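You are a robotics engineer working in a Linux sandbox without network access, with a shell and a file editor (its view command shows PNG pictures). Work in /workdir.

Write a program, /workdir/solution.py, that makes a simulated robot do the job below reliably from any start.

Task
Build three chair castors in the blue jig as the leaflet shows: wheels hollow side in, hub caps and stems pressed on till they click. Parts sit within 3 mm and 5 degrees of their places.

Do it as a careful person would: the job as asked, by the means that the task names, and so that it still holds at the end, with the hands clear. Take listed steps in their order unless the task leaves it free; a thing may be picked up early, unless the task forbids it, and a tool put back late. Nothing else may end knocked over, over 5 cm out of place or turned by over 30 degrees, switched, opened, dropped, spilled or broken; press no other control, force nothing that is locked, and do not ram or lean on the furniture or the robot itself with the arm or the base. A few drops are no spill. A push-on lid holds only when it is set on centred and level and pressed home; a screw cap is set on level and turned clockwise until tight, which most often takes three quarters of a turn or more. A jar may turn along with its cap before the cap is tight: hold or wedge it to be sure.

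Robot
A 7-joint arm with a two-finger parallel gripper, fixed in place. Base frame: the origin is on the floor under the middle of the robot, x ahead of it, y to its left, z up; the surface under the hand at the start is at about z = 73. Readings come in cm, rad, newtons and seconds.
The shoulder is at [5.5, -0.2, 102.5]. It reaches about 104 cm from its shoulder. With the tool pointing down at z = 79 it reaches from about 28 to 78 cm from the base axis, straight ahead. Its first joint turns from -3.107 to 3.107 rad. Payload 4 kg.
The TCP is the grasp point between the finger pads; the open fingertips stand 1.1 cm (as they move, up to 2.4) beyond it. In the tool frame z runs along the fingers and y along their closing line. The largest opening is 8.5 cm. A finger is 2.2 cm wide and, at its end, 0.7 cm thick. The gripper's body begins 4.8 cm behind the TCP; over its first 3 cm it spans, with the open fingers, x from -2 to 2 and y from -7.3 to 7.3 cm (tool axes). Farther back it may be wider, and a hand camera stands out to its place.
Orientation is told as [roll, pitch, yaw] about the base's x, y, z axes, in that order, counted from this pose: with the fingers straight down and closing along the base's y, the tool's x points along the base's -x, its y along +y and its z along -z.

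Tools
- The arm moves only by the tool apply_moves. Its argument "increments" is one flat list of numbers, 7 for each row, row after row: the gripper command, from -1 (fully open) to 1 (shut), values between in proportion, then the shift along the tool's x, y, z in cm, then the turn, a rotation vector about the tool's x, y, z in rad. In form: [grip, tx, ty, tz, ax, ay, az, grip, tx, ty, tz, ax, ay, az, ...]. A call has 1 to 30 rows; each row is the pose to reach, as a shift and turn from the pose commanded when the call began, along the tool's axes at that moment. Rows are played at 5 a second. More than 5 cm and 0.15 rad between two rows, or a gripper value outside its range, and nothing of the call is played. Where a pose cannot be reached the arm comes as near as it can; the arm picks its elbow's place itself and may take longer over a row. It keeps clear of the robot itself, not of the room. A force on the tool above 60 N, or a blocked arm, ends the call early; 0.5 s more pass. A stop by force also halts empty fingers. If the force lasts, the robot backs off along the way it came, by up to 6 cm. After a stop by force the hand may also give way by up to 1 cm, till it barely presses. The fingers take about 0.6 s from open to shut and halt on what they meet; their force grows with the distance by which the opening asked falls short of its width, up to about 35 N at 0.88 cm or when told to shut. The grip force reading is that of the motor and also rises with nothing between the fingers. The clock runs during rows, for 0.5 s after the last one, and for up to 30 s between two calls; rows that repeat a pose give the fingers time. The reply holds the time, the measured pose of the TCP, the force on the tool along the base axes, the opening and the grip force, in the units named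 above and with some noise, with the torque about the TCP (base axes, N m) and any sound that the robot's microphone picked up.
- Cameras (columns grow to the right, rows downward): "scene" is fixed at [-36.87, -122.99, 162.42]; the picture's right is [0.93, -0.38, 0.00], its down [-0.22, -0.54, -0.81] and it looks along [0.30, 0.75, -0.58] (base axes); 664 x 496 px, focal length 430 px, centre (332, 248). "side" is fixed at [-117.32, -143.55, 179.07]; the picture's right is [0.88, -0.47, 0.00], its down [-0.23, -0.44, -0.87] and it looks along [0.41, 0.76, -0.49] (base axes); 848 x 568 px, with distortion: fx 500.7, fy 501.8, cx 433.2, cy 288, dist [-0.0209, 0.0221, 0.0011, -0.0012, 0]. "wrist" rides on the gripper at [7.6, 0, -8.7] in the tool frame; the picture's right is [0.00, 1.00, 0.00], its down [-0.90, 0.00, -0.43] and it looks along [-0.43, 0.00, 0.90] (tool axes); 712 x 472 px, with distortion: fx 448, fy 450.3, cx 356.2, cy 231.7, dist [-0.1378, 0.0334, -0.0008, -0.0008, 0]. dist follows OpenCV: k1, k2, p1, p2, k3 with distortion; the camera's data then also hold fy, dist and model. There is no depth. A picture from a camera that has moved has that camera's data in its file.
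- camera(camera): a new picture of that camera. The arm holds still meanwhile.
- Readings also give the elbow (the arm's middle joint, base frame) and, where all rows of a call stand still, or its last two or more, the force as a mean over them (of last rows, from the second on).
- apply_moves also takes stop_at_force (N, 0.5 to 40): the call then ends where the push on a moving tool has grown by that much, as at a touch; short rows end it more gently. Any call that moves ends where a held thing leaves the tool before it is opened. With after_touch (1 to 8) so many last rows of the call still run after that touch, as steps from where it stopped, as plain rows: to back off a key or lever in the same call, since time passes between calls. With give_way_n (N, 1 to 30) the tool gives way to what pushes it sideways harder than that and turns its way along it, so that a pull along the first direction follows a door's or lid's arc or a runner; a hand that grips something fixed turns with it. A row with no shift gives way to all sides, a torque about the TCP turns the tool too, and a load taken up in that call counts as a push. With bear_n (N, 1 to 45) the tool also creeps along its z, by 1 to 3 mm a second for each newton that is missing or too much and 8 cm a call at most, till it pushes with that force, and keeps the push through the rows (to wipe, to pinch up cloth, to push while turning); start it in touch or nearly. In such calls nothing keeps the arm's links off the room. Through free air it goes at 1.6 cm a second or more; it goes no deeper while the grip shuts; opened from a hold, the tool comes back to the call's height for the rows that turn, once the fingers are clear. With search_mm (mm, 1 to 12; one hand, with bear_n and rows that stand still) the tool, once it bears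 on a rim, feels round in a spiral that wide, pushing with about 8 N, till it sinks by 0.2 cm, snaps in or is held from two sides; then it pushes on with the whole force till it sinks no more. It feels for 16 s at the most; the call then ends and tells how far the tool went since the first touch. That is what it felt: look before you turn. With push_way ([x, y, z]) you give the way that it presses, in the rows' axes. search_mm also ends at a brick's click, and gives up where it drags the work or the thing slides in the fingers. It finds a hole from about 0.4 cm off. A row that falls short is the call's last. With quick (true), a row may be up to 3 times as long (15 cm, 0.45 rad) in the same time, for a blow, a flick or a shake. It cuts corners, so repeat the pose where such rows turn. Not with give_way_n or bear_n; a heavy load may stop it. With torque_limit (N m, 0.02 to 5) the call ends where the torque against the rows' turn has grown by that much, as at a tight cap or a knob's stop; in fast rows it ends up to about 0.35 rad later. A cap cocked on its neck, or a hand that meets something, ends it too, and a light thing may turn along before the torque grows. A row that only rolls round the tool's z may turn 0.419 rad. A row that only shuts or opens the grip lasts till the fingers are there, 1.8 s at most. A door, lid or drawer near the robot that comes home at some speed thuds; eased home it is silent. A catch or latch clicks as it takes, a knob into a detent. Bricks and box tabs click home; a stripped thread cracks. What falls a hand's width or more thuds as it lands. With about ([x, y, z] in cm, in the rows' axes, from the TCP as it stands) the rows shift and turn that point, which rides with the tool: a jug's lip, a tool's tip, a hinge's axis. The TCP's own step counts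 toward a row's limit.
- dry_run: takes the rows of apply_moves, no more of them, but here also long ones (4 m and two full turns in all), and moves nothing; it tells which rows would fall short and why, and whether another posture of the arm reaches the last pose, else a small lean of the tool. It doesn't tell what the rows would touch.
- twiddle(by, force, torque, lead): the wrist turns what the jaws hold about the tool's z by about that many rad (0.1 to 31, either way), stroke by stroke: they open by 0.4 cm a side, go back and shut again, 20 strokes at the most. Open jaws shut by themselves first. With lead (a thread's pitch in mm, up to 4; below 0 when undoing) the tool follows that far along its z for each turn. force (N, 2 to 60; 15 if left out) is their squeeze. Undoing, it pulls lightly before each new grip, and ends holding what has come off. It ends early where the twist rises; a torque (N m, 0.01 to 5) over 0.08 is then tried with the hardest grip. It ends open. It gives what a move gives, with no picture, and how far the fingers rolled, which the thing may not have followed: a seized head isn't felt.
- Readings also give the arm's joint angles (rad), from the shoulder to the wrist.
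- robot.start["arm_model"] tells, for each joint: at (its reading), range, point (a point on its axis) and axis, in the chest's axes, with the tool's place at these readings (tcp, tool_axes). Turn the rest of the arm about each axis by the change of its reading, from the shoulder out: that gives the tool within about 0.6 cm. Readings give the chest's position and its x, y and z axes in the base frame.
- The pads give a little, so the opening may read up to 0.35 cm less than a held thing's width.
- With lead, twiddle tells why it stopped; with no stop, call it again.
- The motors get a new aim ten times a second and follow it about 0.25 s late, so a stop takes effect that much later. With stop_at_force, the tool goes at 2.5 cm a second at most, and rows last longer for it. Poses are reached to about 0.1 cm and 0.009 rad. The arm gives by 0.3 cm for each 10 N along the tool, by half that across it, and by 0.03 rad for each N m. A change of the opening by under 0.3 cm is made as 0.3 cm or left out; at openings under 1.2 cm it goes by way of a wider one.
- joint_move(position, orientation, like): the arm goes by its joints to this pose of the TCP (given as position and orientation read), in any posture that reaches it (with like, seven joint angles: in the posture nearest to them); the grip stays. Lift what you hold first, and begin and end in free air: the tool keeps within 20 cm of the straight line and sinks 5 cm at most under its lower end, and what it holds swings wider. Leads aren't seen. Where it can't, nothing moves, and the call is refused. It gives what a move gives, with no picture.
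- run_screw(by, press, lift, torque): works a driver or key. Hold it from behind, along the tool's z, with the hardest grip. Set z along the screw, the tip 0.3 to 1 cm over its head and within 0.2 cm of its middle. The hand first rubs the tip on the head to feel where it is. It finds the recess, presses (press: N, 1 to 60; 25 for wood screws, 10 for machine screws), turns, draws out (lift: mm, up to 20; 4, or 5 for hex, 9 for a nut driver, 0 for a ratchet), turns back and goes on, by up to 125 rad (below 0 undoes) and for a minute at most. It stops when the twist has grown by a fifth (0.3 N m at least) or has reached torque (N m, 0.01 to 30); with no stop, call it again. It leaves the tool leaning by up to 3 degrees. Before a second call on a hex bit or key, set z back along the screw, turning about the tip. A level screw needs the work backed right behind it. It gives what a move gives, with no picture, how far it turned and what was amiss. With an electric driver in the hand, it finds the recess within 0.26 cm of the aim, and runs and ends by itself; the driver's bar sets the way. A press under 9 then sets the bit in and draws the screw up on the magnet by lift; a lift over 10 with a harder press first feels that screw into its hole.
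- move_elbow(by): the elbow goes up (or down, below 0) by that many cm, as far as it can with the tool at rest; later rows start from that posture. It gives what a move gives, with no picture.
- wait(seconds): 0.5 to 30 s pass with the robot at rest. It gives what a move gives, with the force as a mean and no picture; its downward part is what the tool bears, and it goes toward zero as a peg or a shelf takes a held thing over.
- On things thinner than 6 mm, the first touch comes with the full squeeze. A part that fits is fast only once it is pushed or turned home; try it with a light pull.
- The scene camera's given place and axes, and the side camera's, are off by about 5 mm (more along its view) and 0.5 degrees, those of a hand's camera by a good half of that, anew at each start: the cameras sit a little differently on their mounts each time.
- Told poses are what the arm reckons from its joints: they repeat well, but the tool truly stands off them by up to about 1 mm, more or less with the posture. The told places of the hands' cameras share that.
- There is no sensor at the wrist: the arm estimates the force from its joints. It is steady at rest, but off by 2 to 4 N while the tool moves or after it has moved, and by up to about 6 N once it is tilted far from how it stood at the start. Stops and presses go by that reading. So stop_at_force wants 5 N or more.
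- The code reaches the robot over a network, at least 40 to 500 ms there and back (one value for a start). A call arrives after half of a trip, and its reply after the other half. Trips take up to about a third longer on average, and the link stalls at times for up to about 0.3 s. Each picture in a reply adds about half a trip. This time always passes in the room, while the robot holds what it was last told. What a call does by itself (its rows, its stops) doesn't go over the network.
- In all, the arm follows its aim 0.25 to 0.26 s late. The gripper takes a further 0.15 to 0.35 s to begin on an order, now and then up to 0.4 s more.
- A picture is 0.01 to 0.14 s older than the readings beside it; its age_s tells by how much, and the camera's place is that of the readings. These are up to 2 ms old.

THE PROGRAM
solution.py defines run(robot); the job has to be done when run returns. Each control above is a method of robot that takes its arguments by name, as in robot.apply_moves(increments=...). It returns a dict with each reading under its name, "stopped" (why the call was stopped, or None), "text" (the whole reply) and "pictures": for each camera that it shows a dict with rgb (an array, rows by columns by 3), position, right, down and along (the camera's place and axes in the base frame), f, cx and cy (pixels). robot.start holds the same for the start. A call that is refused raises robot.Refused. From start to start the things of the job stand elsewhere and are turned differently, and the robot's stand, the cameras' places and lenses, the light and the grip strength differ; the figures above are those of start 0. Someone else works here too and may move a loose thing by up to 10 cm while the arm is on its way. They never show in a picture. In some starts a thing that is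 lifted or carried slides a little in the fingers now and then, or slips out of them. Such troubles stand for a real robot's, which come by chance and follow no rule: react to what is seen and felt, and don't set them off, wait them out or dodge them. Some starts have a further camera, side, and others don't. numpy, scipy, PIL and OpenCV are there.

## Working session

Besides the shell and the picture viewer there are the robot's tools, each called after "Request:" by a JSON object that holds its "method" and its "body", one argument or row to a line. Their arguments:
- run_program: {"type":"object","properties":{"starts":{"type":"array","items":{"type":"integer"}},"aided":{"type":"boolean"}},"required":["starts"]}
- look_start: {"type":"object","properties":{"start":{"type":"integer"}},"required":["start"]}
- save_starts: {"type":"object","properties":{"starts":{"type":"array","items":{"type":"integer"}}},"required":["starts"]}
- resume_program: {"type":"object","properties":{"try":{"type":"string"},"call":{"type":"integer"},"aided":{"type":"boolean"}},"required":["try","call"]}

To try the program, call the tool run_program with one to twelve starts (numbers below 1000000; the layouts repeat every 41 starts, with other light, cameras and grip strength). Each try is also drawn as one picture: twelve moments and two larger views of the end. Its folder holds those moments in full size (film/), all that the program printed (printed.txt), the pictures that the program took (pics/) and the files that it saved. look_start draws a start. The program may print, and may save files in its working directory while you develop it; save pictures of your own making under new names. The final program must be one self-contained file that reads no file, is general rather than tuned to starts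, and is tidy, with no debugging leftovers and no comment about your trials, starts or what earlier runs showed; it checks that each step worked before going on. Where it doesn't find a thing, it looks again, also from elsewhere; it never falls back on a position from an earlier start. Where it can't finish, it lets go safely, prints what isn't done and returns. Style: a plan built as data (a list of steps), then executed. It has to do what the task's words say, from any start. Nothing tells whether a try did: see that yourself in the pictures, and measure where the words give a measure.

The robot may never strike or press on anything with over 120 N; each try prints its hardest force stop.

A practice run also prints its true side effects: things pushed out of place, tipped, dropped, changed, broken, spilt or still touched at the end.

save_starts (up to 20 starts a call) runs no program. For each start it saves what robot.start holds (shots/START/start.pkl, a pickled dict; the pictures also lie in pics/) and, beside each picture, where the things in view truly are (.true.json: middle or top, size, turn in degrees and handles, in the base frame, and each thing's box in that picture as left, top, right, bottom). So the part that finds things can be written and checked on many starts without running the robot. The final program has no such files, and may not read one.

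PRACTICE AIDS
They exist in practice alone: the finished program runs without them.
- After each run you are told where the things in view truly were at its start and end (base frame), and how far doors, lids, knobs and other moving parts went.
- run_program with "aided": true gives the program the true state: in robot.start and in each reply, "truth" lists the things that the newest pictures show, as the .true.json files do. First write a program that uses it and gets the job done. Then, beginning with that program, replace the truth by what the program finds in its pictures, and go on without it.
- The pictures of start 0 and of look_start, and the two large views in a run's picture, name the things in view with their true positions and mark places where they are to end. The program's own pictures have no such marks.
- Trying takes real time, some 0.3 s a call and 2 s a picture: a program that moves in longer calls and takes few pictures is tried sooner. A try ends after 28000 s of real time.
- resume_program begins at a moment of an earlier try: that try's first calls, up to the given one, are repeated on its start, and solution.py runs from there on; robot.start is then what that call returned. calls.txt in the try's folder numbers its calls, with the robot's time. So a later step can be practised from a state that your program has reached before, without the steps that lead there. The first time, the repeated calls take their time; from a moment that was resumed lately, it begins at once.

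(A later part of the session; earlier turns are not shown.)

```bash
cd /workdir; cat src/45_scan* src/50_hand* src/55_bench*
```

```text
GOOD_SUPPORT = 0.58
FAIR_SUPPORT = 0.45


def likeliest(options):
    """The part for the best of some fits, each with its kind. One that is half hidden has no support."""
    kind, fit = max(options, key=lambda option: option[1].support)
    return Part(kind, fit.pose, fit.support * (fit.shown > 0.75))


class Scan:
    """What one picture of the hand camera shows on the table."""

    def __init__(self, view, table, table_colour, known=()):
        self.view, self.table, self.known = view, table, list(known)
        ahead = view.camera.axes[:, 2]
        distance = (table - view.camera.at[2]) / min(ahead[2], -0.5)
        self.area = Map((*(view.camera.at + distance * ahead)[:2], table + 1.0), 0.9 * distance, 0.15)
        points = self.area.points
        tint = np.log(cv2.GaussianBlur(view.colours(points), (0, 0), 1.0) / table_colour).astype(np.float32)
        red, green, blue = cv2.split(tint)
        self.light, self.blue, self.green = tint.mean(2), blue - red, green - (red + blue) / 2
        coarse = points[::4, ::4]
        shown = view.shows(coarse.reshape(-1, 3)).reshape(coarse.shape[:2])
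        self.shown = cv2.resize(shown.astype(np.float32), points.shape[:2]) > 0.99
        self.is_green = self.shown & (self.green > 0.17) & (self.green > -0.45 * self.blue - 0.08)
        self.is_wood = self.shown & (self.blue < -0.14) & (self.green < 0.13)
        self.is_grey = self.shown & (self.blue < 0.55) & ~self.is_green & (
            ((self.blue > 0.11) & (self.light < 0.0)) | (self.light < -1.0))
        self.is_bare = self.shown & (np.abs(self.blue) < 0.09) & (np.abs(self.green) < 0.05) & (
            np.abs(self.light + 0.2) < 0.6)
        self.is_other = self.shown & (self.blue < 0.55) & ~(self.is_bare | self.is_green | self.is_wood)

    def on_table(self, point, yaw=0.0):
        return Pose.level((point[0], point[1], self.table), yaw)

    def fit(self, model, guesses, within, spread):
        guess = search([self.view], model, guesses, shift_grid(within), self.known)[0]
        return locate([self.view], model, guess, spread, in_front=self.known)

    def cast(self, points):
        """Where the camera's rays through the points meet the level of the masks."""
        eye = self.view.camera.at
        return eye + (points - eye) * (eye[2] - self.area.middle[2]) / np.maximum(eye[2] - points[..., 2:], 0.1)

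    def behind(self, mask, points):
        return self.area.read(np.pad(mask[1:-1, 1:-1], 1), self.cast(points))

    def share(self, mask, points):
        return float(self.area.read(mask, points).mean())

    def round_spots(self, mask, least, most):
        """The middles of the discs that fit into a mask, with radii between least and most."""
        room = cv2.distanceTransform(mask.astype(np.uint8), cv2.DIST_L2, 5) * self.area.cell
        room = cv2.GaussianBlur(room, (0, 0), 1.5)
        tops = (room >= cv2.dilate(room, self.area.disc(least))) & (room > least) & (room < most)
        return [self.area.place(*cells.mean(0)) for cells in patches(tops, 1)]

    def closed(self, mask, radius):
        return cv2.morphologyEx(mask.astype(np.uint8), cv2.MORPH_CLOSE, self.area.disc(radius))

    def grey_part(self, spot):
        options = [(kind, self.fit(kind.model, [self.on_table(spot)], 0.8, ON_TABLE))
                   for kind in (LOWER_WHEEL, UPPER_WHEEL)]
        hollow = self.fit(WHEEL_HOLLOW_UP[1:2], [options[0][1].pose], 0, (0.03, 0.03, 0, 0, 0, 0))
        del options[hollow.support > GOOD_SUPPORT]
        block = np.array([(x, y, 0) for x in np.arange(-5, -3, 0.4) for y in np.arange(-2.7, -1, 0.4)])
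        yaws = [yaw for yaw in np.arange(-PI, PI, 0.05)
                if self.share(self.is_grey, self.on_table(spot, yaw)(block)) > 0.5]
        if yaws:
            hub = search([self.view], BODY_DISC, [self.on_table(spot)], shift_grid(1.0), self.known)[0]
            guesses = [self.on_table(hub.at, yaw) for yaw in yaws]
            options.append((CASTOR_BODY, self.fit(BODY, guesses, 0.1, TURNING_ON_TABLE)))
        return likeliest(options)

    def green_part(self, spot):
        eye = self.view.camera.at
        options = []
        for kind, height in ((AXLE_PIN, 0.3), (HUB_CAP, 0.5)):
            foot = eye + (spot - eye) * (eye[2] - self.table - height) / (eye[2] - spot[2])
            options.append((kind, self.fit(kind.model, [self.on_table(foot)], 0.4, ON_TABLE)))
        return likeliest(options)

    def parts(self, expected=()):
        """The parts at the coloured spots, and where some are expected."""
        found = []
        for mask, closing, radii, identify, kinds in (
                (self.is_grey, 0.4, (1.7, 3.6), self.grey_part, (LOWER_WHEEL, UPPER_WHEEL, CASTOR_BODY)),
                (self.is_green, 0.6, (0.65, 1.6), self.green_part, (AXLE_PIN, HUB_CAP))):
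            spots = self.round_spots(self.closed(mask, closing), *radii)
            hints = [self.cast(part.pose((0, 0, 0.4 * radii[0]))) for part in expected if part.kind in kinds]
            spots += [hint for hint in hints if all(gap(hint, spot) > 0.7 for spot in spots)]
            found += map(identify, spots)
        return [part for part in found if part.support > GOOD_SUPPORT or part.support > FAIR_SUPPORT and any(
            other.kind is part.kind and gap(other.pose.at, part.pose.at) < 0.3 for other in expected)]

    def coloured_like(self, kind):
        return {"green": self.is_green, "grey": self.is_grey, "steel": self.is_other}[kind.colour]

    def strange_spots(self, kind, parts):
        """The middles of the patches of a kind's colour that none of the parts accounts for."""
        mask, eye = self.coloured_like(kind), self.view.camera.at
        behind = eye + (self.area.points[mask] - eye) * (eye[2] - self.table) / (eye[2] - self.area.middle[2])
        covered = np.zeros(mask.shape, np.uint8)
        covered[mask] = hidden(behind, eye, [part.thing for part in parts if kind.colour in (part.kind.colour, "steel")])
        rest = self.closed(mask & (cv2.dilate(covered, self.area.disc(0.4)) == 0), 0.3)
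        rest = cv2.morphologyEx(rest, cv2.MORPH_OPEN, self.area.disc(0.15 * np.sqrt(kind.area)))
        return [self.area.place(*cells.mean(0)) for cells in patches(rest, 0.2 * kind.area / self.area.cell ** 2)
                if len(cells) < 3 * kind.area / self.area.cell ** 2]

    def tray(self):
        for cells in patches(self.closed(self.is_wood, 0.6), 40 / self.area.cell ** 2):
            middle, (width, length), angle = cv2.minAreaRect(cells)
            if width > length:
                width, length, angle = length, width, angle + 90
            if abs(width * self.area.cell - 6.2) + abs(length * self.area.cell - 13) < 2:
                guesses = [self.on_table(self.area.place(*middle), np.radians(angle) + flip) for flip in (0, PI)]
                fit = self.fit(TRAY, guesses, 0.6, TURNING_ON_TABLE)
                if fit.support > GOOD_SUPPORT and fit.shown > 0.75:
                    return fit.pose
        return None

    def stems(self, tray):
        """The stems in the tray's slots. Steel mirrors the wood at its edges, so its colour has to tell."""
        found, spine = [], [(x, 0, 0) for x in np.arange(-1.5, 1.5, 0.1)]
        for slot in () if tray is None else TRAY_SLOTS:
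            fit = locate([self.view], STEM, tray @ Pose.level(slot), (0.1, 0.05, 0, 0, 0, 0.02),
                         in_front=[Thing(TRAY, tray)])
            if fit.shown > 0.5 and fit.support > 0.3 and self.behind(self.is_wood, fit.pose(spine)).mean() < 0.4:
                found.append(Part(CASTOR_STEM, fit.pose, fit.support))
        return found


# -------------------------------------------------------------------- hand

class Mishap(Exception):
    """Something went wrong that another try may mend."""


class Slip(Mishap):
    """The held part has left the fingers."""


class Gone(Mishap):
    """A loose part is not where it was."""


class Lost(Exception):
    """A part of some kind is nowhere to be seen."""

    def __init__(self, kind):
        super().__init__(kind.name)
        self.kind = kind


class Unfinished(Exception):
    """The job cannot go on."""


UPPER_ARM, FOREARM, WRIST_LENGTH = 42.1, 31.5, 31.0
ARM_SPAN = (24.0, 72.0)
MOST_TWIST = 2.75
MOST_ELBOW_SWING = 8.0
WRIST_BEND = (0.2, 1.95)
ROW_TURN = 0.12
FINGER_PLAY = 0.5
TOUCH = 7.0


class Hand:
    """The arm's tool. Every move is reckoned from the pose that was read last."""

    def __init__(self, robot):
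        self.robot, self.mount, self.heard = robot, NO_MOUNT_ERROR, ""
        self.opening_asked, self.held = FULL_OPENING, None
        start = robot.start
        chest = Pose(np.array(start["chest position"]), np.array(start["chest axes"]).T)
        joints = chest(start["arm_model"]["point"])
        self.shoulder = np.array([*joints[0, :2], joints[1, 2]])
        self.note(start)

    def note(self, reply):
        self.reply, self.opening = reply, reply["gripper_width"]
        self.heard += str(reply.get("heard", ""))
        axes = Rotation.from_euler("xyz", reply["orientation"]).as_matrix() @ FINGERS_DOWN
        self.pose = Pose(np.array(reply["position"], float), axes)
        return reply["stopped"]

    def look(self):
        reply = self.robot.camera(camera="wrist")
        self.heard += str(reply.get("heard", ""))
        view = View(reply["pictures"]["wrist"], self.mount, self.opening)
        self.pose = view.tool
        return view

    def forearm(self, pose):
        """The forearm's direction at a pose, with the elbow up."""
        span = pose((0, 0, -WRIST_LENGTH)) - self.shoulder
        length = np.linalg.norm(span)
        dip = np.arccos(np.clip((length ** 2 + FOREARM ** 2 - UPPER_ARM ** 2) / (2 * length * FOREARM), -1, 1))
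        return turn(dip * unit(np.cross(UP, span))) @ span / length

    def twist(self, pose):
        """About how far the last joint is turned at a pose."""
        x, y, _ = self.forearm(pose) @ pose.axes
        return float(np.arctan2(y, x))

    def bend(self, pose):
        return angle_between(self.forearm(pose), pose.axes[:, 2])

    def stretch(self, pose):
        """How far the wrist would be beyond the arm's reach (or, below zero, too near)."""
        span = np.linalg.norm(pose((0, 0, -WRIST_LENGTH)) - self.shoulder)
        return span - np.clip(span, *ARM_SPAN)

    def reaches(self, pose):
        """Whether the arm can take up a pose, coming from one with the fingers down."""
        twists = np.array([self.twist(pose), self.twist(hand_down(pose.at, heading(pose)))])
        return (self.stretch(pose) == 0 and np.abs(twists).max() < MOST_TWIST and np.ptp(twists) < PI / 2
                and WRIST_BEND[0] < self.bend(pose) < WRIST_BEND[1])

    def within_reach(self, pose):
        outward = (pose.at - self.shoulder) * [1, 1, 0] / gap(pose.at, self.shoulder)
        for _ in range(8):
            pose = pose.shifted(-1.1 * self.stretch(pose) * outward)
        return pose

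    def viewpoint(self, target, height, yaw, slant=0.35):
        """A pose in reach from which the camera, that high above the target, looks at it toward about that yaw."""
        for _ in range(3):
            ahead = turn(yaw * UP)[:, 0]
            camera = target + height * (UP - slant * ahead)
            pose = self.within_reach(hand_down(camera - hand_down((0, 0, 0), yaw)(CAMERA_ON_TOOL.at), yaw))
            twist = self.twist(pose)
            yaw += np.clip(twist, -MOST_TWIST, MOST_TWIST) - twist
        return pose

    def play(self, poses, **options):
        """Goes through the poses, one in each row. Tells why it stopped early, or None."""
        for first in range(0, len(poses), 22):
            if np.linalg.norm(poses[first].at - self.pose.at) > 4.9 or np.linalg.norm(
                    turn_between(self.pose.axes, poses[first].axes)) > 0.149:
                return "the arm fell behind"
            inward = self.pose.inverse()
            grip = 1 - 2 * self.opening_asked / FULL_OPENING
            rows = [(grip, *inward(pose.at), *turn_between(self.pose.axes, pose.axes))
                    for pose in poses[first:first + 22]]
            if self.note(self.robot.apply_moves(increments=np.ravel(rows).tolist(), **options)):
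                return self.reply["stopped"]
        return None

    def line(self, start, goal, pace):
        shift, spin = goal.at - start.at, turn_between(start.axes, goal.axes)
        count = int(max(np.linalg.norm(shift) / pace, np.linalg.norm(spin) / ROW_TURN)) + 1
        return [Pose(start.at + share * shift, start.axes @ turn(share * spin))
                for share in np.arange(1, count + 1) / count]

    def move(self, goal, pace=2.5, **options):
        return self.play(self.line(self.pose, goal, pace), **options)

    def raise_elbow(self):
        """Brings the elbow back up if it has wandered to the side."""
        upright = self.pose((0, 0, -WRIST_LENGTH)) - FOREARM * self.forearm(self.pose)
        if not self.held and np.linalg.norm(upright - self.reply["elbow"]) > MOST_ELBOW_SWING:
            self.note(self.robot.move_elbow(by=float(abs(upright[2] - self.reply["elbow"][2]) + 3)))

    def travel(self, goal, height):
        """Goes to a pose by way of at least that height, turning the way that the last joint allows."""
        def course(pose, twist):
            lean = turn_between(hand_down(pose.at, heading(pose)).axes, pose.axes)
            lean *= np.linalg.norm(lean) < USUAL_LEAN
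            facing = twist + wrap(heading(pose) - bearing(pose.at - self.shoulder) - twist - PI) + PI
            return np.array([*pose.at[:2], max(pose.at[2], height), facing, *lean])

        def pose_on(course):
            return self.within_reach(hand_down(course[:3], course[3] + bearing(course[:3] - self.shoulder), course[4:]))

        self.raise_elbow()
        first, last = course(self.pose, self.reply["joint angles"][6]), course(goal, self.twist(goal))
        poses = self.line(self.pose, pose_on(first), 2.5)
        count = int(max(np.linalg.norm((last - first)[:3]) / 3.0, np.linalg.norm((last - first)[3:]) / 0.11)) + 1
        for share in np.arange(1, count + 1) / count:
            poses += self.line(poses[-1], pose_on(first + share * (last - first)), 4.0)
        stopped = self.play(poses + self.line(poses[-1], goal, 2.0))
        self.check_hold()
        if stopped or np.linalg.norm(self.pose.at - goal.at) > 1.0:
            raise Mishap(f"the hand did not get there ({stopped})")

    def feel(self, *legs):
        """Goes slowly along legs, each a goal and a pace. Tells whether it touched something."""
        poses = [self.pose]
        for goal, pace in legs:
            poses += self.line(poses[-1], goal, pace)
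        stopped = self.play(poses[1:], stop_at_force=TOUCH)
        self.check_hold()
        return stopped is not None

    def aim_fingers(self, width):
        self.opening_asked = float(min(width, FULL_OPENING))

    def open_to(self, width):
        self.aim_fingers(width)
        self.play([self.pose] * 2)

    def let_go(self):
        self.held = None
        self.open_to(self.opening + 2 * FINGER_PLAY)

    def check_hold(self):
        if self.held and (self.opening < 0.3 or "left the tool" in str(self.reply["stopped"])):
            name, self.held = self.held.kind.name, None
            raise Slip(f"the {name} slipped out")

    @property
    def clicked(self):
        return "snap" in self.heard or "click" in self.heard

    @property
    def force(self):
        return np.array(self.reply["wrist_force"])
# ------------------------------------------------------------------- bench

TABLE_GUESS = 73.0
CLUTTER_LEVELS = (1.0, 6.0)
PART_CORE = np.array([(x, y, 0.3) for x in (-0.5, 0, 0.5) for y in (-0.5, 0, 0.5)])

# Where the camera looks (in the jig's axes), from how high, and toward which side.
JIG_VIEWS = [((0, 0), 23, side * PI / 2) for side in (1, 2, 3, 0)]
TABLE_VIEWS = [((x, y), 30, PI / 2) for x, y in ((8, -27), (10, -6), (8, 20), (-4, 22), (-6, -22))]
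MORE_VIEWS = [(spot, height, side) for height, side in ((26, PI), (26, -PI / 2), (34, 0))
              for spot in ((-9, -30), (-9, -14), (-9, 10), (-9, 25), (10, 25), (16, 8), (16, -10), (10, -28))]


class Bench:
    """What is known of the table: the jig, the tray, the loose parts and the room between them."""

    def __init__(self, hand):
        self.hand = hand
        self.jig, overview = self.find_jig()
        self.tray, self.loose, self.built, self.chosen, self.failed = None, [], [], [], []
        views = [overview] + [self.look_at(*where) for where in JIG_VIEWS + TABLE_VIEWS]
        hand.mount, self.jig, support = calibrate(views, self.jig)
        if support < 0.4:
            raise Unfinished("the jig could not be measured")
        for view in views:
            view.mount = hand.mount
        around = [(x, y, -PLATE) for x in range(-9, 9) for y in range(-18, 18) if not (-7 < x < 5 and abs(y) < 15)]
        self.table_colour = np.median(overview.colours(self.jig(around)), 0)
        self.area = Map(self.jig((5, 0, -PLATE)), 55, 0.5)
        self.unseen = np.ones((len(CLUTTER_LEVELS), *self.area.points.shape[:2]), bool)
        for view in views:
            self.take_in(view)
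        self.look_further()
        self.last_place = self.jig.at
        places = [self.jig.at, *(part.pose.at for part in self.loose)]
        self.layout = cv2.convexHull(np.array(places, np.float32)[:, :2].copy())

    @property
    def table(self):
        return self.jig.at[2] - PLATE

    def find_jig(self):
        """Looks from above at the blue patches of the first pictures, then all round the hand."""
        hand, height = self.hand, TABLE_GUESS + PLATE
        guesses = [guess for picture in hand.robot.start["pictures"].values()
                   for guess in jig_guesses(View(picture), height)]
        places = [plate.at for _, plate in sorted(guesses, key=lambda guess: guess[0])[:3]]
        places += [np.array([*hand.pose.at[:2], height]) + 15 * turn(n * PI / 2 * UP)[0] for n in range(4)]
        for _ in range(10):
            if not places:
                break
            place = places.pop(0)
            pose = hand.viewpoint(place, 38, bearing(place - hand.shoulder) + PI)
            hand.travel(pose, pose.at[2])
            view = hand.look()
            for misfit, plate in sorted(jig_guesses(view, height), key=lambda guess: guess[0])[:1]:
                fit = fit_jig(view, plate)
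                if fit.support > 0.4 and fit.shown > 0.8:
                    return fit.pose, view
                if gap(plate.at, place) > 5:
                    places.insert(0, plate.at)
        raise Unfinished("the jig was not found")

    def look_at(self, spot, height, side):
        pose = self.hand.viewpoint(self.jig((*spot, -PLATE)), height, self.jig.yaw + side)
        self.hand.travel(pose, pose.at[2])
        return self.hand.look()

    def more_views(self):
        """Yields pictures of the table from many more places, the nearest first."""
        left = list(MORE_VIEWS)
        while left:
            where = min((where for where in left if where[1:] == left[0][1:]),
                        key=lambda where: gap(self.jig((*where[0], 0)), self.hand.pose.at))
            left.remove(where)
            yield self.look_at(*where)

    def look_further(self):
        def complete():
            return all(len(self.all_of(kind)) >= len(STATIONS) for kind in KINDS)

        for view in () if complete() else self.more_views():
            self.take_in(view)
            if complete():
                return

    def all_of(self, kind):
        return [part for part in self.loose if part.kind is kind]

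    def ready(self, kind):
        return [part for part in self.all_of(kind) if not part.fallen]

    def beyond_layout(self, spot):
        """How far a place is outside the ground on which the parts were laid out."""
        return -cv2.pointPolygonTest(self.layout, (float(spot[0]), float(spot[1])), True)

    def footprint(self, thing):
        cells = np.linalg.norm(self.area.points - thing.pose.at, axis=2) < 17
        cells[cells] = distances(self.area.points[cells] + 0.5 * UP, [thing]) < 1.0
        return cells

    def forget(self, part):
        self.loose = [other for other in self.loose if other is not part]
        self.unseen[:, self.footprint(part.thing)] = False
        self.last_place = part.pose.at

    def fitted(self):
        return [Part(step.kind, step.seat(self.jig)) for step in self.built]

    def assembly(self):
        return [Thing(JIG, self.jig), *(part.thing for part in self.fitted())]

    def things(self, but=None):
        trays = [] if self.tray is None else [Thing(TRAY, self.tray)]
        return self.assembly() + trays + [part.thing for part in self.loose if part is not but]

    def scan(self, view):
        """Notes the free space that a picture shows, and forgets the parts in whose place it shows the bare table."""
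        scan = Scan(view, self.table, self.table_colour, self.assembly())
        for part in self.loose:
            if scan.behind(scan.is_bare, part.pose(PART_CORE)).all():
                self.forget(part)
        for unseen, level in zip(self.unseen, CLUTTER_LEVELS):
            unseen &= ~scan.behind(scan.is_bare, self.area.points + level * UP)
        return scan

    def take_in(self, view, doubted=None):
        """Adds the parts that a picture shows. The doubted one is kept only if it is among them."""
        scan = self.scan(view)
        if doubted:
            self.forget(doubted)
        tray = scan.tray()
        self.tray = self.tray if tray is None else tray
        for part in scan.parts([doubted] if doubted else []) + scan.stems(self.tray):
            twins = [other for other in self.loose if gap(other.pose.at, part.pose.at) < 1.5]
            if all(part.support > twin.support and not twin.stray for twin in twins):
                self.loose = [other for other in self.loose if other not in twins] + [part]

    def clutter_distances(self):
        """For each level, how far each place is from space that is neither seen to be free nor a known thing's."""
        known, layers = np.any([self.footprint(thing) for thing in self.things()], 0), []
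        for unseen in self.unseen:
            clutter = cv2.morphologyEx((unseen & ~known).astype(np.uint8), cv2.MORPH_OPEN, self.area.disc(0.5))
            outside, inside = (cv2.distanceTransform(mask, cv2.DIST_L2, 5) for mask in (1 - clutter, clutter))
            layers.append((outside - inside) * self.area.cell)
        return layers
```

```bash
cd /workdir; cat src/60_pick* src/65_strays*
```

```text
# ----------------------------------------------------------------- picking

CARRY_HEIGHT = 8.0
CLEAR_HEIGHT = 19.0
LEANS = np.radians([0, 8, -8, 16, -16, 24, -24])
RUN_IN = 2.2

Grasp = namedtuple("Grasp", "part grip tool")
Held = namedtuple("Held", "kind grip pose")

# A choice: its own cost, the tool poses that it needs room for, the opening
# there, and a part that the fingers may touch.
Option = namedtuple("Option", "choice cost tools opening but", defaults=[None])


def tool_on(grip, yaw, lean):
    """The tool's pose in the part's axes."""
    tips = hand_down(np.array(grip.tips) + 0.65 * abs(np.sin(lean)) * UP, yaw, (0, lean, 0))
    return Pose(tips((0, 0, -fingertip(grip.width))), tips.axes)


def downward(closing):
    """The way down between pads with that closing line."""
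    return unit(closing[2] * closing - UP)


def open_for(grip):
    return grip.width + 2 * FINGER_PLAY


class Room:
    """Judges tool poses by the room that the hand has there."""

    def __init__(self, bench):
        self.bench, self.hand, self.clutter = bench, bench.hand, bench.clutter_distances()

    def strain(self, tool, rise=CARRY_HEIGHT):
        """What a pose costs the arm, if it reaches it and the one above it."""
        hand, lean = self.hand, PI - tool.lean
        if not (hand.reaches(tool) and hand.reaches(tool.shifted(rise * UP))):
            return np.inf
        return 1.5 * lean + 0.1 * abs(hand.twist(tool)) + 8 * max(0, 0.8 - hand.bend(tool)) * (lean > USUAL_LEAN)

    def crowding(self, tool, opening, but=None):
        points = tool(np.vstack([HAND_POINTS, finger_points(opening)]))
        height = points[:, 2] - self.bench.table
        if height[:len(HAND_POINTS)].min() < 0.5:
            return np.inf
        low, high = (self.bench.area.read(layer, points) for layer in self.clutter)
        unknown = np.where(height > CLUTTER_LEVELS[1] - 1, high, low)[height < 22].min(initial=np.inf)
        near = [thing for thing in self.bench.things(but) if gap(thing.pose.at, tool.at) < 28]
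        known = distances(points[height < CARRY_HEIGHT], near).min(initial=np.inf)
        failed = sum(np.linalg.norm(tool.at - other.at) < 1 and abs(tool.axes[:, 1] @ other.axes[:, 1]) > 0.9
                     for other in self.bench.failed)
        return 4 * max(0, 0.8 - known) ** 2 + 30 * max(0, 0.1 - known) + 0.3 * max(0, 1.0 - unknown) + 2 * failed

    def cheapest(self, options, what):
        best, least = None, np.inf
        for option in sorted(options, key=lambda option: option.cost):
            if option.cost >= least:
                break
            cost = option.cost + sum(self.crowding(tool, option.opening, option.but) for tool in option.tools)
            if cost < least:
                best, least = option, cost
        log("cheapest", what, round(least, 2))
        if best is None:
            raise Mishap(f"{what} is out of reach")
        self.bench.chosen = best.tools[:1]
        return best.choice

    def deliveries(self, step, grip, in_hand):
        """The tool poses that put a held part on its seat."""
        seat = step.seat(self.bench.jig)
        spins = ALL_ROUND + seat.yaw - heading(seat @ in_hand.inverse()) if step.kind.round else [0.0]
        tools = [seat @ Pose.level((0, 0, 0), spin) @ in_hand.inverse() for spin in spins]
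        rise = self.bench.table + CARRY_HEIGHT - seat.at[2]
        return [Option(tool, self.strain(tool, rise), [tool], open_for(grip)) for tool in tools]

    def best_grasp(self, step, parts):
        options = []
        for grip, lean in product(step.kind.grips, LEANS):
            onward = None
            for yaw in ALL_ROUND if grip.yaw is None else [grip.yaw]:
                on_part = tool_on(grip, yaw, lean)
                if onward is None or not step.kind.round:
                    onward = min(option.cost for option in self.deliveries(step, grip, on_part.inverse()))
                for part in parts:
                    tool = part.pose @ on_part
                    cost = grip.cost + onward + self.strain(tool)
                    options.append(Option(Grasp(part, grip, tool), cost, [tool], open_for(grip), part))
        return self.cheapest(options, f"the {step.kind.name}")

    def viewpoints(self, spot, height, count):
        """Free poses that look at a spot from sides well apart."""
        hand, options, chosen = self.hand, [], []
        for yaw in ALL_ROUND[::2]:
            pose = hand.viewpoint(spot, height, yaw, slant=0.6)
            camera = pose @ CAMERA_ON_TOOL
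            aside = angle_between(spot - camera.at, camera.axes[:, 2])
            options.append((self.crowding(pose, FULL_OPENING) + 10 * max(0, aside - 0.35)
                            + 0.1 * abs(hand.twist(pose) - hand.twist(hand.pose)), pose))
        for _ in range(count):
            chosen.append(min(options, key=lambda option: option[0] + sum(
                max(0, 2.0 - abs(wrap(heading(option[1]) - heading(pose)))) ** 2 for pose in chosen))[1])
        return sorted(chosen, key=hand.twist, reverse=hand.twist(hand.pose) > 0)


def lifted(bench, tool, height=CARRY_HEIGHT):
    """The pose above a tool pose with the fingertips at a height over the table."""
    tips = tool((0, 0, fingertip(bench.hand.opening_asked)))
    return tool.shifted((bench.table + height - tips[2]) * UP)


def go_to(bench, goal):
    """Travels with an empty hand: low over short ways and from the jig, else high."""
    short = gap(bench.hand.pose.at, bench.jig.at) < 15 or gap(bench.hand.pose.at, goal.at) < 12
    bench.hand.travel(goal, goal.at[2] if short else max(goal.at[2], lifted(bench, goal, CLEAR_HEIGHT).at[2]))


def approach(bench, step):
    """Brings the open hand over a part that a close look bears out, and tells how to take it."""
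    hand, parts = bench.hand, bench.ready(step.kind)
    parts = [part for part in parts if part.stray] or parts
    for looks in range(4):
        grasp = Room(bench).best_grasp(step, parts)
        hand.aim_fingers(open_for(grasp.grip))
        above = lifted(bench, grasp.tool)
        if looks and gap(above.at, hand.pose.at) < 1 and np.linalg.norm(turn_between(above.axes, hand.pose.axes)) < 0.3:
            break
        go_to(bench, above)
        if grasp.part.stray or looks == 3:
            break
        bench.take_in(hand.look(), doubted=grasp.part)
        parts = [part for part in bench.ready(step.kind) if gap(part.pose.at, grasp.part.pose.at) < 1.5]
        log("above", step, grasp.grip.width, round(np.degrees(PI - above.lean)), parts and (parts[0].pose.at - grasp.part.pose.at, round(parts[0].support, 2)))
        if not parts:
            raise Gone(f"the {step.kind.name} is not where it was seen")
    return grasp


def take(bench, grasp):
    """Comes down round a part from above it, makes sure that it is there, and grips it."""
    hand, (part, grip, tool) = bench.hand, grasp
    bench.forget(part)
    down = downward(tool.axes[:, 1])
    near = tool.shifted(-RUN_IN * down)
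    over = near.shifted(max(0, hand.pose.at[2] - near.at[2] - 0.7) * UP)
    touched = hand.feel((over, 1.0), (near, 0.5), (tool.shifted(-down), 0.5), (tool, 0.25))
    if touched and hand.pose.at[2] > tool.at[2] + 0.25:
        raise Mishap("the fingers met something on the way down")
    spread = (0.3, 0.3, 0.08, 0.02, 0.02, 0.1) if part.stray else ON_TABLE if part.kind.round else TURNING_ON_TABLE
    fit = locate([hand.look()], part.kind.model, part.pose, spread, (6, 4, 3, 2, 2), bench.things())
    log("down", fit.pose.at - part.pose.at, round(fit.support, 2), round(fit.shown, 2), hand.pose.at - tool.at)
    if fit.support < 0.3 or gap(fit.pose(grip.tips), part.pose(grip.tips)) > 0.3:
        raise Gone(f"the {part.kind.name} is no longer between the fingers")
    in_hand = tool.inverse() @ part.pose
    offset = hand.pose.inverse()(fit.pose(grip.tips)) - in_hand(grip.tips)
    hand.open_to(0)
    log("shut", hand.opening, offset)
    if not -0.4 < hand.opening - grip.width < 0.7:
        hand.open_to(max(hand.opening, grip.width) + 2 * FINGER_PLAY)
        raise Mishap(f"the fingers did not close on the {part.kind.name}")
    hand.held = Held(part.kind, grip, in_hand.shifted(offset * [1, 0, 1]))
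# ------------------------------------------------------------------ strays
# A part that has slipped out or was moved is looked for by its colour and
# measured from several sides.

FARTHEST_STRAY = 14.0
ANY_WAY = (0.5, 0.5, 0.5, 0.2, 0.2, 0.2)


def tilts():
    """Turns that take the z axis to directions all round, about ten degrees apart."""
    return [turn(yaw * UP) @ turn((0, tilt, 0)) for tilt in np.linspace(0, PI, 19)
            for yaw in np.linspace(0, 2 * PI, max(1, round(36 * np.sin(tilt))), endpoint=False)]


def meeting_point(rays, near):
    """The point nearest to rays, each given by two points on it."""
    normal = [np.eye(3) - np.outer(unit(b - a), unit(b - a)) for a, b in rays]
    return np.linalg.solve(sum(normal) + 0.01 * np.eye(3), sum(m @ a for m, (a, _) in zip(normal, rays)) + 0.01 * near)


class Inspection:
    """Pictures of one place from several sides, searched for a part that may lie any way."""

    def __init__(self, bench, kind, scans, spot):
        self.bench, self.kind, self.scans, self.spot = bench, kind, scans, spot
        self.views = [scan.view for scan in scans]
        self.near = [thing for thing in bench.things() if gap(thing.pose.at, spot) < (22 if thing.model is JIG else 12)]

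    def parts(self, guesses):
        fits = [locate(self.views, self.kind.model, guess, ANY_WAY, (10, 7, 5, 3, 2, 2), self.near) for guess in guesses]
        return [Part(self.kind, fit.pose, fit.support, stray=True) for fit in fits if fit.shown > 0.4]

    def guesses(self, middles):
        """Poses that fit the pictures' edges, with the part's middle at one of some points close together."""
        kind, centre = self.kind, middles.mean(0)

        def best(model, turns, point=centre, shifts=middles - centre):
            return search(self.views, model, [Pose(point - axes @ kind.middle, axes) for axes in turns], shifts, self.near)

        if kind is CASTOR_BODY:
            discs = best(BODY_DISC, [axes for axes in tilts() if axes[2, 2] > -0.1])[:4]
            discs = [locate(self.views, BODY_DISC, disc, ANY_WAY, (8, 5, 3, 2), self.near) for disc in discs]
            disc = max(discs, key=lambda fit: fit.support).pose
            spins = [disc.axes @ turn((flip, 0, 0)) @ turn(yaw * UP)
                     for flip in (0, PI) for yaw in np.arange(0, 2 * PI, 0.07)]
            return best(BODY, spins, disc(kind.middle), shift_grid(0.15, 0.15, 0.15))[:4]
        if kind is CASTOR_STEM:
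            return best(STEM, [axes @ ALONG_X.T for axes in tilts()])[:12]
        poses = best(kind.model, tilts())[:8]
        return poses + [Pose(pose(2 * np.array(kind.middle)), pose.axes @ turn((PI, 0, 0))) for pose in poses[:3]]

    def is_possible(self, part):
        """Whether a part lies neither in the table nor in a known thing."""
        outline = part.outline
        return (outline[:, 2].min() > self.bench.table - 0.25 and np.mean(distances(outline, self.near) < -0.25) < 0.08
                and distances(part.pose([part.kind.middle]), self.near)[0] > 0)

    def lying_at(self, middles):
        return list(filter(self.is_possible, self.parts(self.guesses(middles))))

    def on_mates(self):
        """Fits of a part that has gone some of the way to a free seat."""
        kind, jig = self.kind, self.bench.jig
        way, taken = jig.axes @ kind.way, [step.station for step in self.bench.built if step.kind is kind]
        seats = [kind.seat_in(jig, station) for station in range(len(STATIONS)) if station not in taken]
        yaws = np.arange(0, 2 * PI, 0.07) if kind is CASTOR_BODY else [0.0]
        poses = [seat.shifted(-back * way) @ Pose.level((0, 0, 0), yaw) for seat in seats if gap(seat.at, self.spot) < 6
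                 for back in np.arange(0.25, kind.entry + 0.25, 1.0) for yaw in yaws]
        return self.parts(search(self.views, kind.model, poses, np.outer(np.arange(-0.5, 0.6, 0.1), way), self.near)[:3])

    def coloured_blocks(self):
        """Yields, block by block, the free points round the spot at which the pictures show the kind's colour."""
        points = self.spot + shift_grid(5.0, 0.2, 4.0)
        points = points[points[:, 2] > self.bench.table + 0.2]
        seen = np.array([scan.behind(scan.closed(scan.coloured_like(self.kind), 0.6), points) for scan in self.scans]) > 0
        points, seen = points[seen.sum(0) > 1], seen[:, seen.sum(0) > 1]
        shown = np.array([view.shows(points, self.near) for view in self.views])
        points = points[(seen | ~shown).all(0) & (distances(points, self.near) > 0.4)]
        while len(points) > 20:
            near = np.linalg.norm(points - self.spot, axis=1)
            block = np.abs(points - points[near <= near.min() + 1.5].mean(0)).max(1) < 1.6
            block[near.argmin()] = True
            yield points[block]
            points = points[~block]

    def best_part(self):
        within = {"grey": 2.0 if self.kind is CASTOR_BODY else 1.3}.get(self.kind.colour, 0.9)
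        found = self.on_mates()
        for middles in chain([self.spot + shift_grid(within, 0.15 + 0.03 * within, 0.8)], islice(self.coloured_blocks(), 8)):
            found += self.lying_at(middles)
            if any(part.support > 0.7 for part in found):
                break
        return max(found, key=lambda part: part.support, default=None)


def settled(part, table):
    """A stray with one of its cross axes level; one that stands on the table as laid out is a stray no more."""
    axes = part.pose.axes
    if part.pose.lean < 0.06 and part.pose.at[2] < table + 0.2 and part.kind is not CASTOR_STEM:
        return Part(part.kind, Pose.level((*part.pose.at[:2], table), part.pose.yaw), part.support)
    if part.kind is CASTOR_STEM:
        axes = turn(bearing(axes[:, 0]) * UP) @ turn((0, angle_between(axes[:, 0], UP) - PI / 2, 0))
    elif part.kind.round:
        axes = turn(bearing(axes[:, 2]) * UP) @ turn((0, part.pose.lean, 0))
    return Part(part.kind, Pose(part.pose.at, axes), part.support, stray=True)


def examine(bench, kind, spot):
    """Looks at a place from three sides for a part of the kind. Tells the part, or None."""
    hand, scans, rays = bench.hand, [], []
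    masked = distances(spot[None], bench.assembly())[0] < 2
    hand.aim_fingers(FULL_OPENING)
    for pose in Room(bench).viewpoints(spot, 19, 3):
        go_to(bench, pose)
        scans.append(bench.scan(hand.look()))
        for part in scans[-1].stems(bench.tray) if kind is CASTOR_STEM else ():
            if part.support > GOOD_SUPPORT and all(gap(part.pose.at, other.pose.at) > 1.5 for other in bench.loose):
                return part
        spots = sorted(scans[-1].strange_spots(kind, bench.loose + bench.fitted()), key=lambda other: gap(other, spot))
        rays += [(scans[-1].view.camera.at, other) for other in spots[:1] if gap(other, spot) < 4]
        if len(scans) > 1 and not (rays or masked):
            log("examine", kind.name, bench.jig.inverse()(spot), len(rays))
            return None
    log("examine", kind.name, bench.jig.inverse()(spot), len(rays))
    part = Inspection(bench, kind, scans, meeting_point(rays, spot)).best_part()
    log("found", kind.name, part and (bench.jig.inverse()(part.pose(kind.middle)), round(np.degrees(part.pose.lean)), round(part.outline[:, 2].min() - bench.table, 2), round(part.support, 2)))
    return settled(part, bench.table) if part and part.support > (0.55 if len(rays) > 1 else 0.68) else None


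def likely_spots(bench, kind, views, place):
    """The strange patches of a kind's colour that no other of the views belies, the likeliest first."""
    scans, clutter = [bench.scan(view) for view in views], bench.clutter_distances()[0]
    spots = [spot for scan in scans for spot in scan.strange_spots(kind, bench.loose + bench.fitted())
             if bench.beyond_layout(spot) < FARTHEST_STRAY
             and not any(other.behind(other.is_bare, spot + 2 * PART_CORE - 0.6 * UP).all() for other in scans)]
    spots.sort(key=lambda spot: gap(spot, place) + 2 * max(0, bench.beyond_layout(spot))
               + 30 * (bench.area.read(clutter, spot) < -0.6))
    return spots


def hunt(bench, kind):
    """Looks for one more part of a kind: among the surplus of its colour, where it was last, then everywhere."""
    hand, place, tried = bench.hand, bench.last_place, []

    def near_views():
        hand.aim_fingers(FULL_OPENING)
        for pose in Room(bench).viewpoints(np.array([*place[:2], bench.table]), 27, 3):
            go_to(bench, pose)
            yield hand.look()

    def new_spots(views, count):
        spots = likely_spots(bench, kind, views, place)
        return islice((spot for spot in spots if all(gap(spot, other) > 2.5 for other in tried)), count)

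    def surplus_spots():
        for part in sorted(bench.loose, key=lambda part: part.support):
            alike = [other for other in bench.loose + bench.fitted() if other.kind is part.kind]
            if part.kind.colour == kind.colour and part in alike and len(alike) > len(STATIONS):
                bench.forget(part)
                yield part.pose(part.kind.middle)
                bench.loose.append(part)

    def all_spots():
        yield from surplus_spots()
        yield from new_spots(near_views(), 3)
        yield np.array([*place[:2], bench.table + 3])
        yield from new_spots(bench.more_views(), 8)

    for spot in all_spots():
        tried.append(spot)
        if part := examine(bench, kind, spot):
            bench.loose.append(part)
            return True
    return False
```

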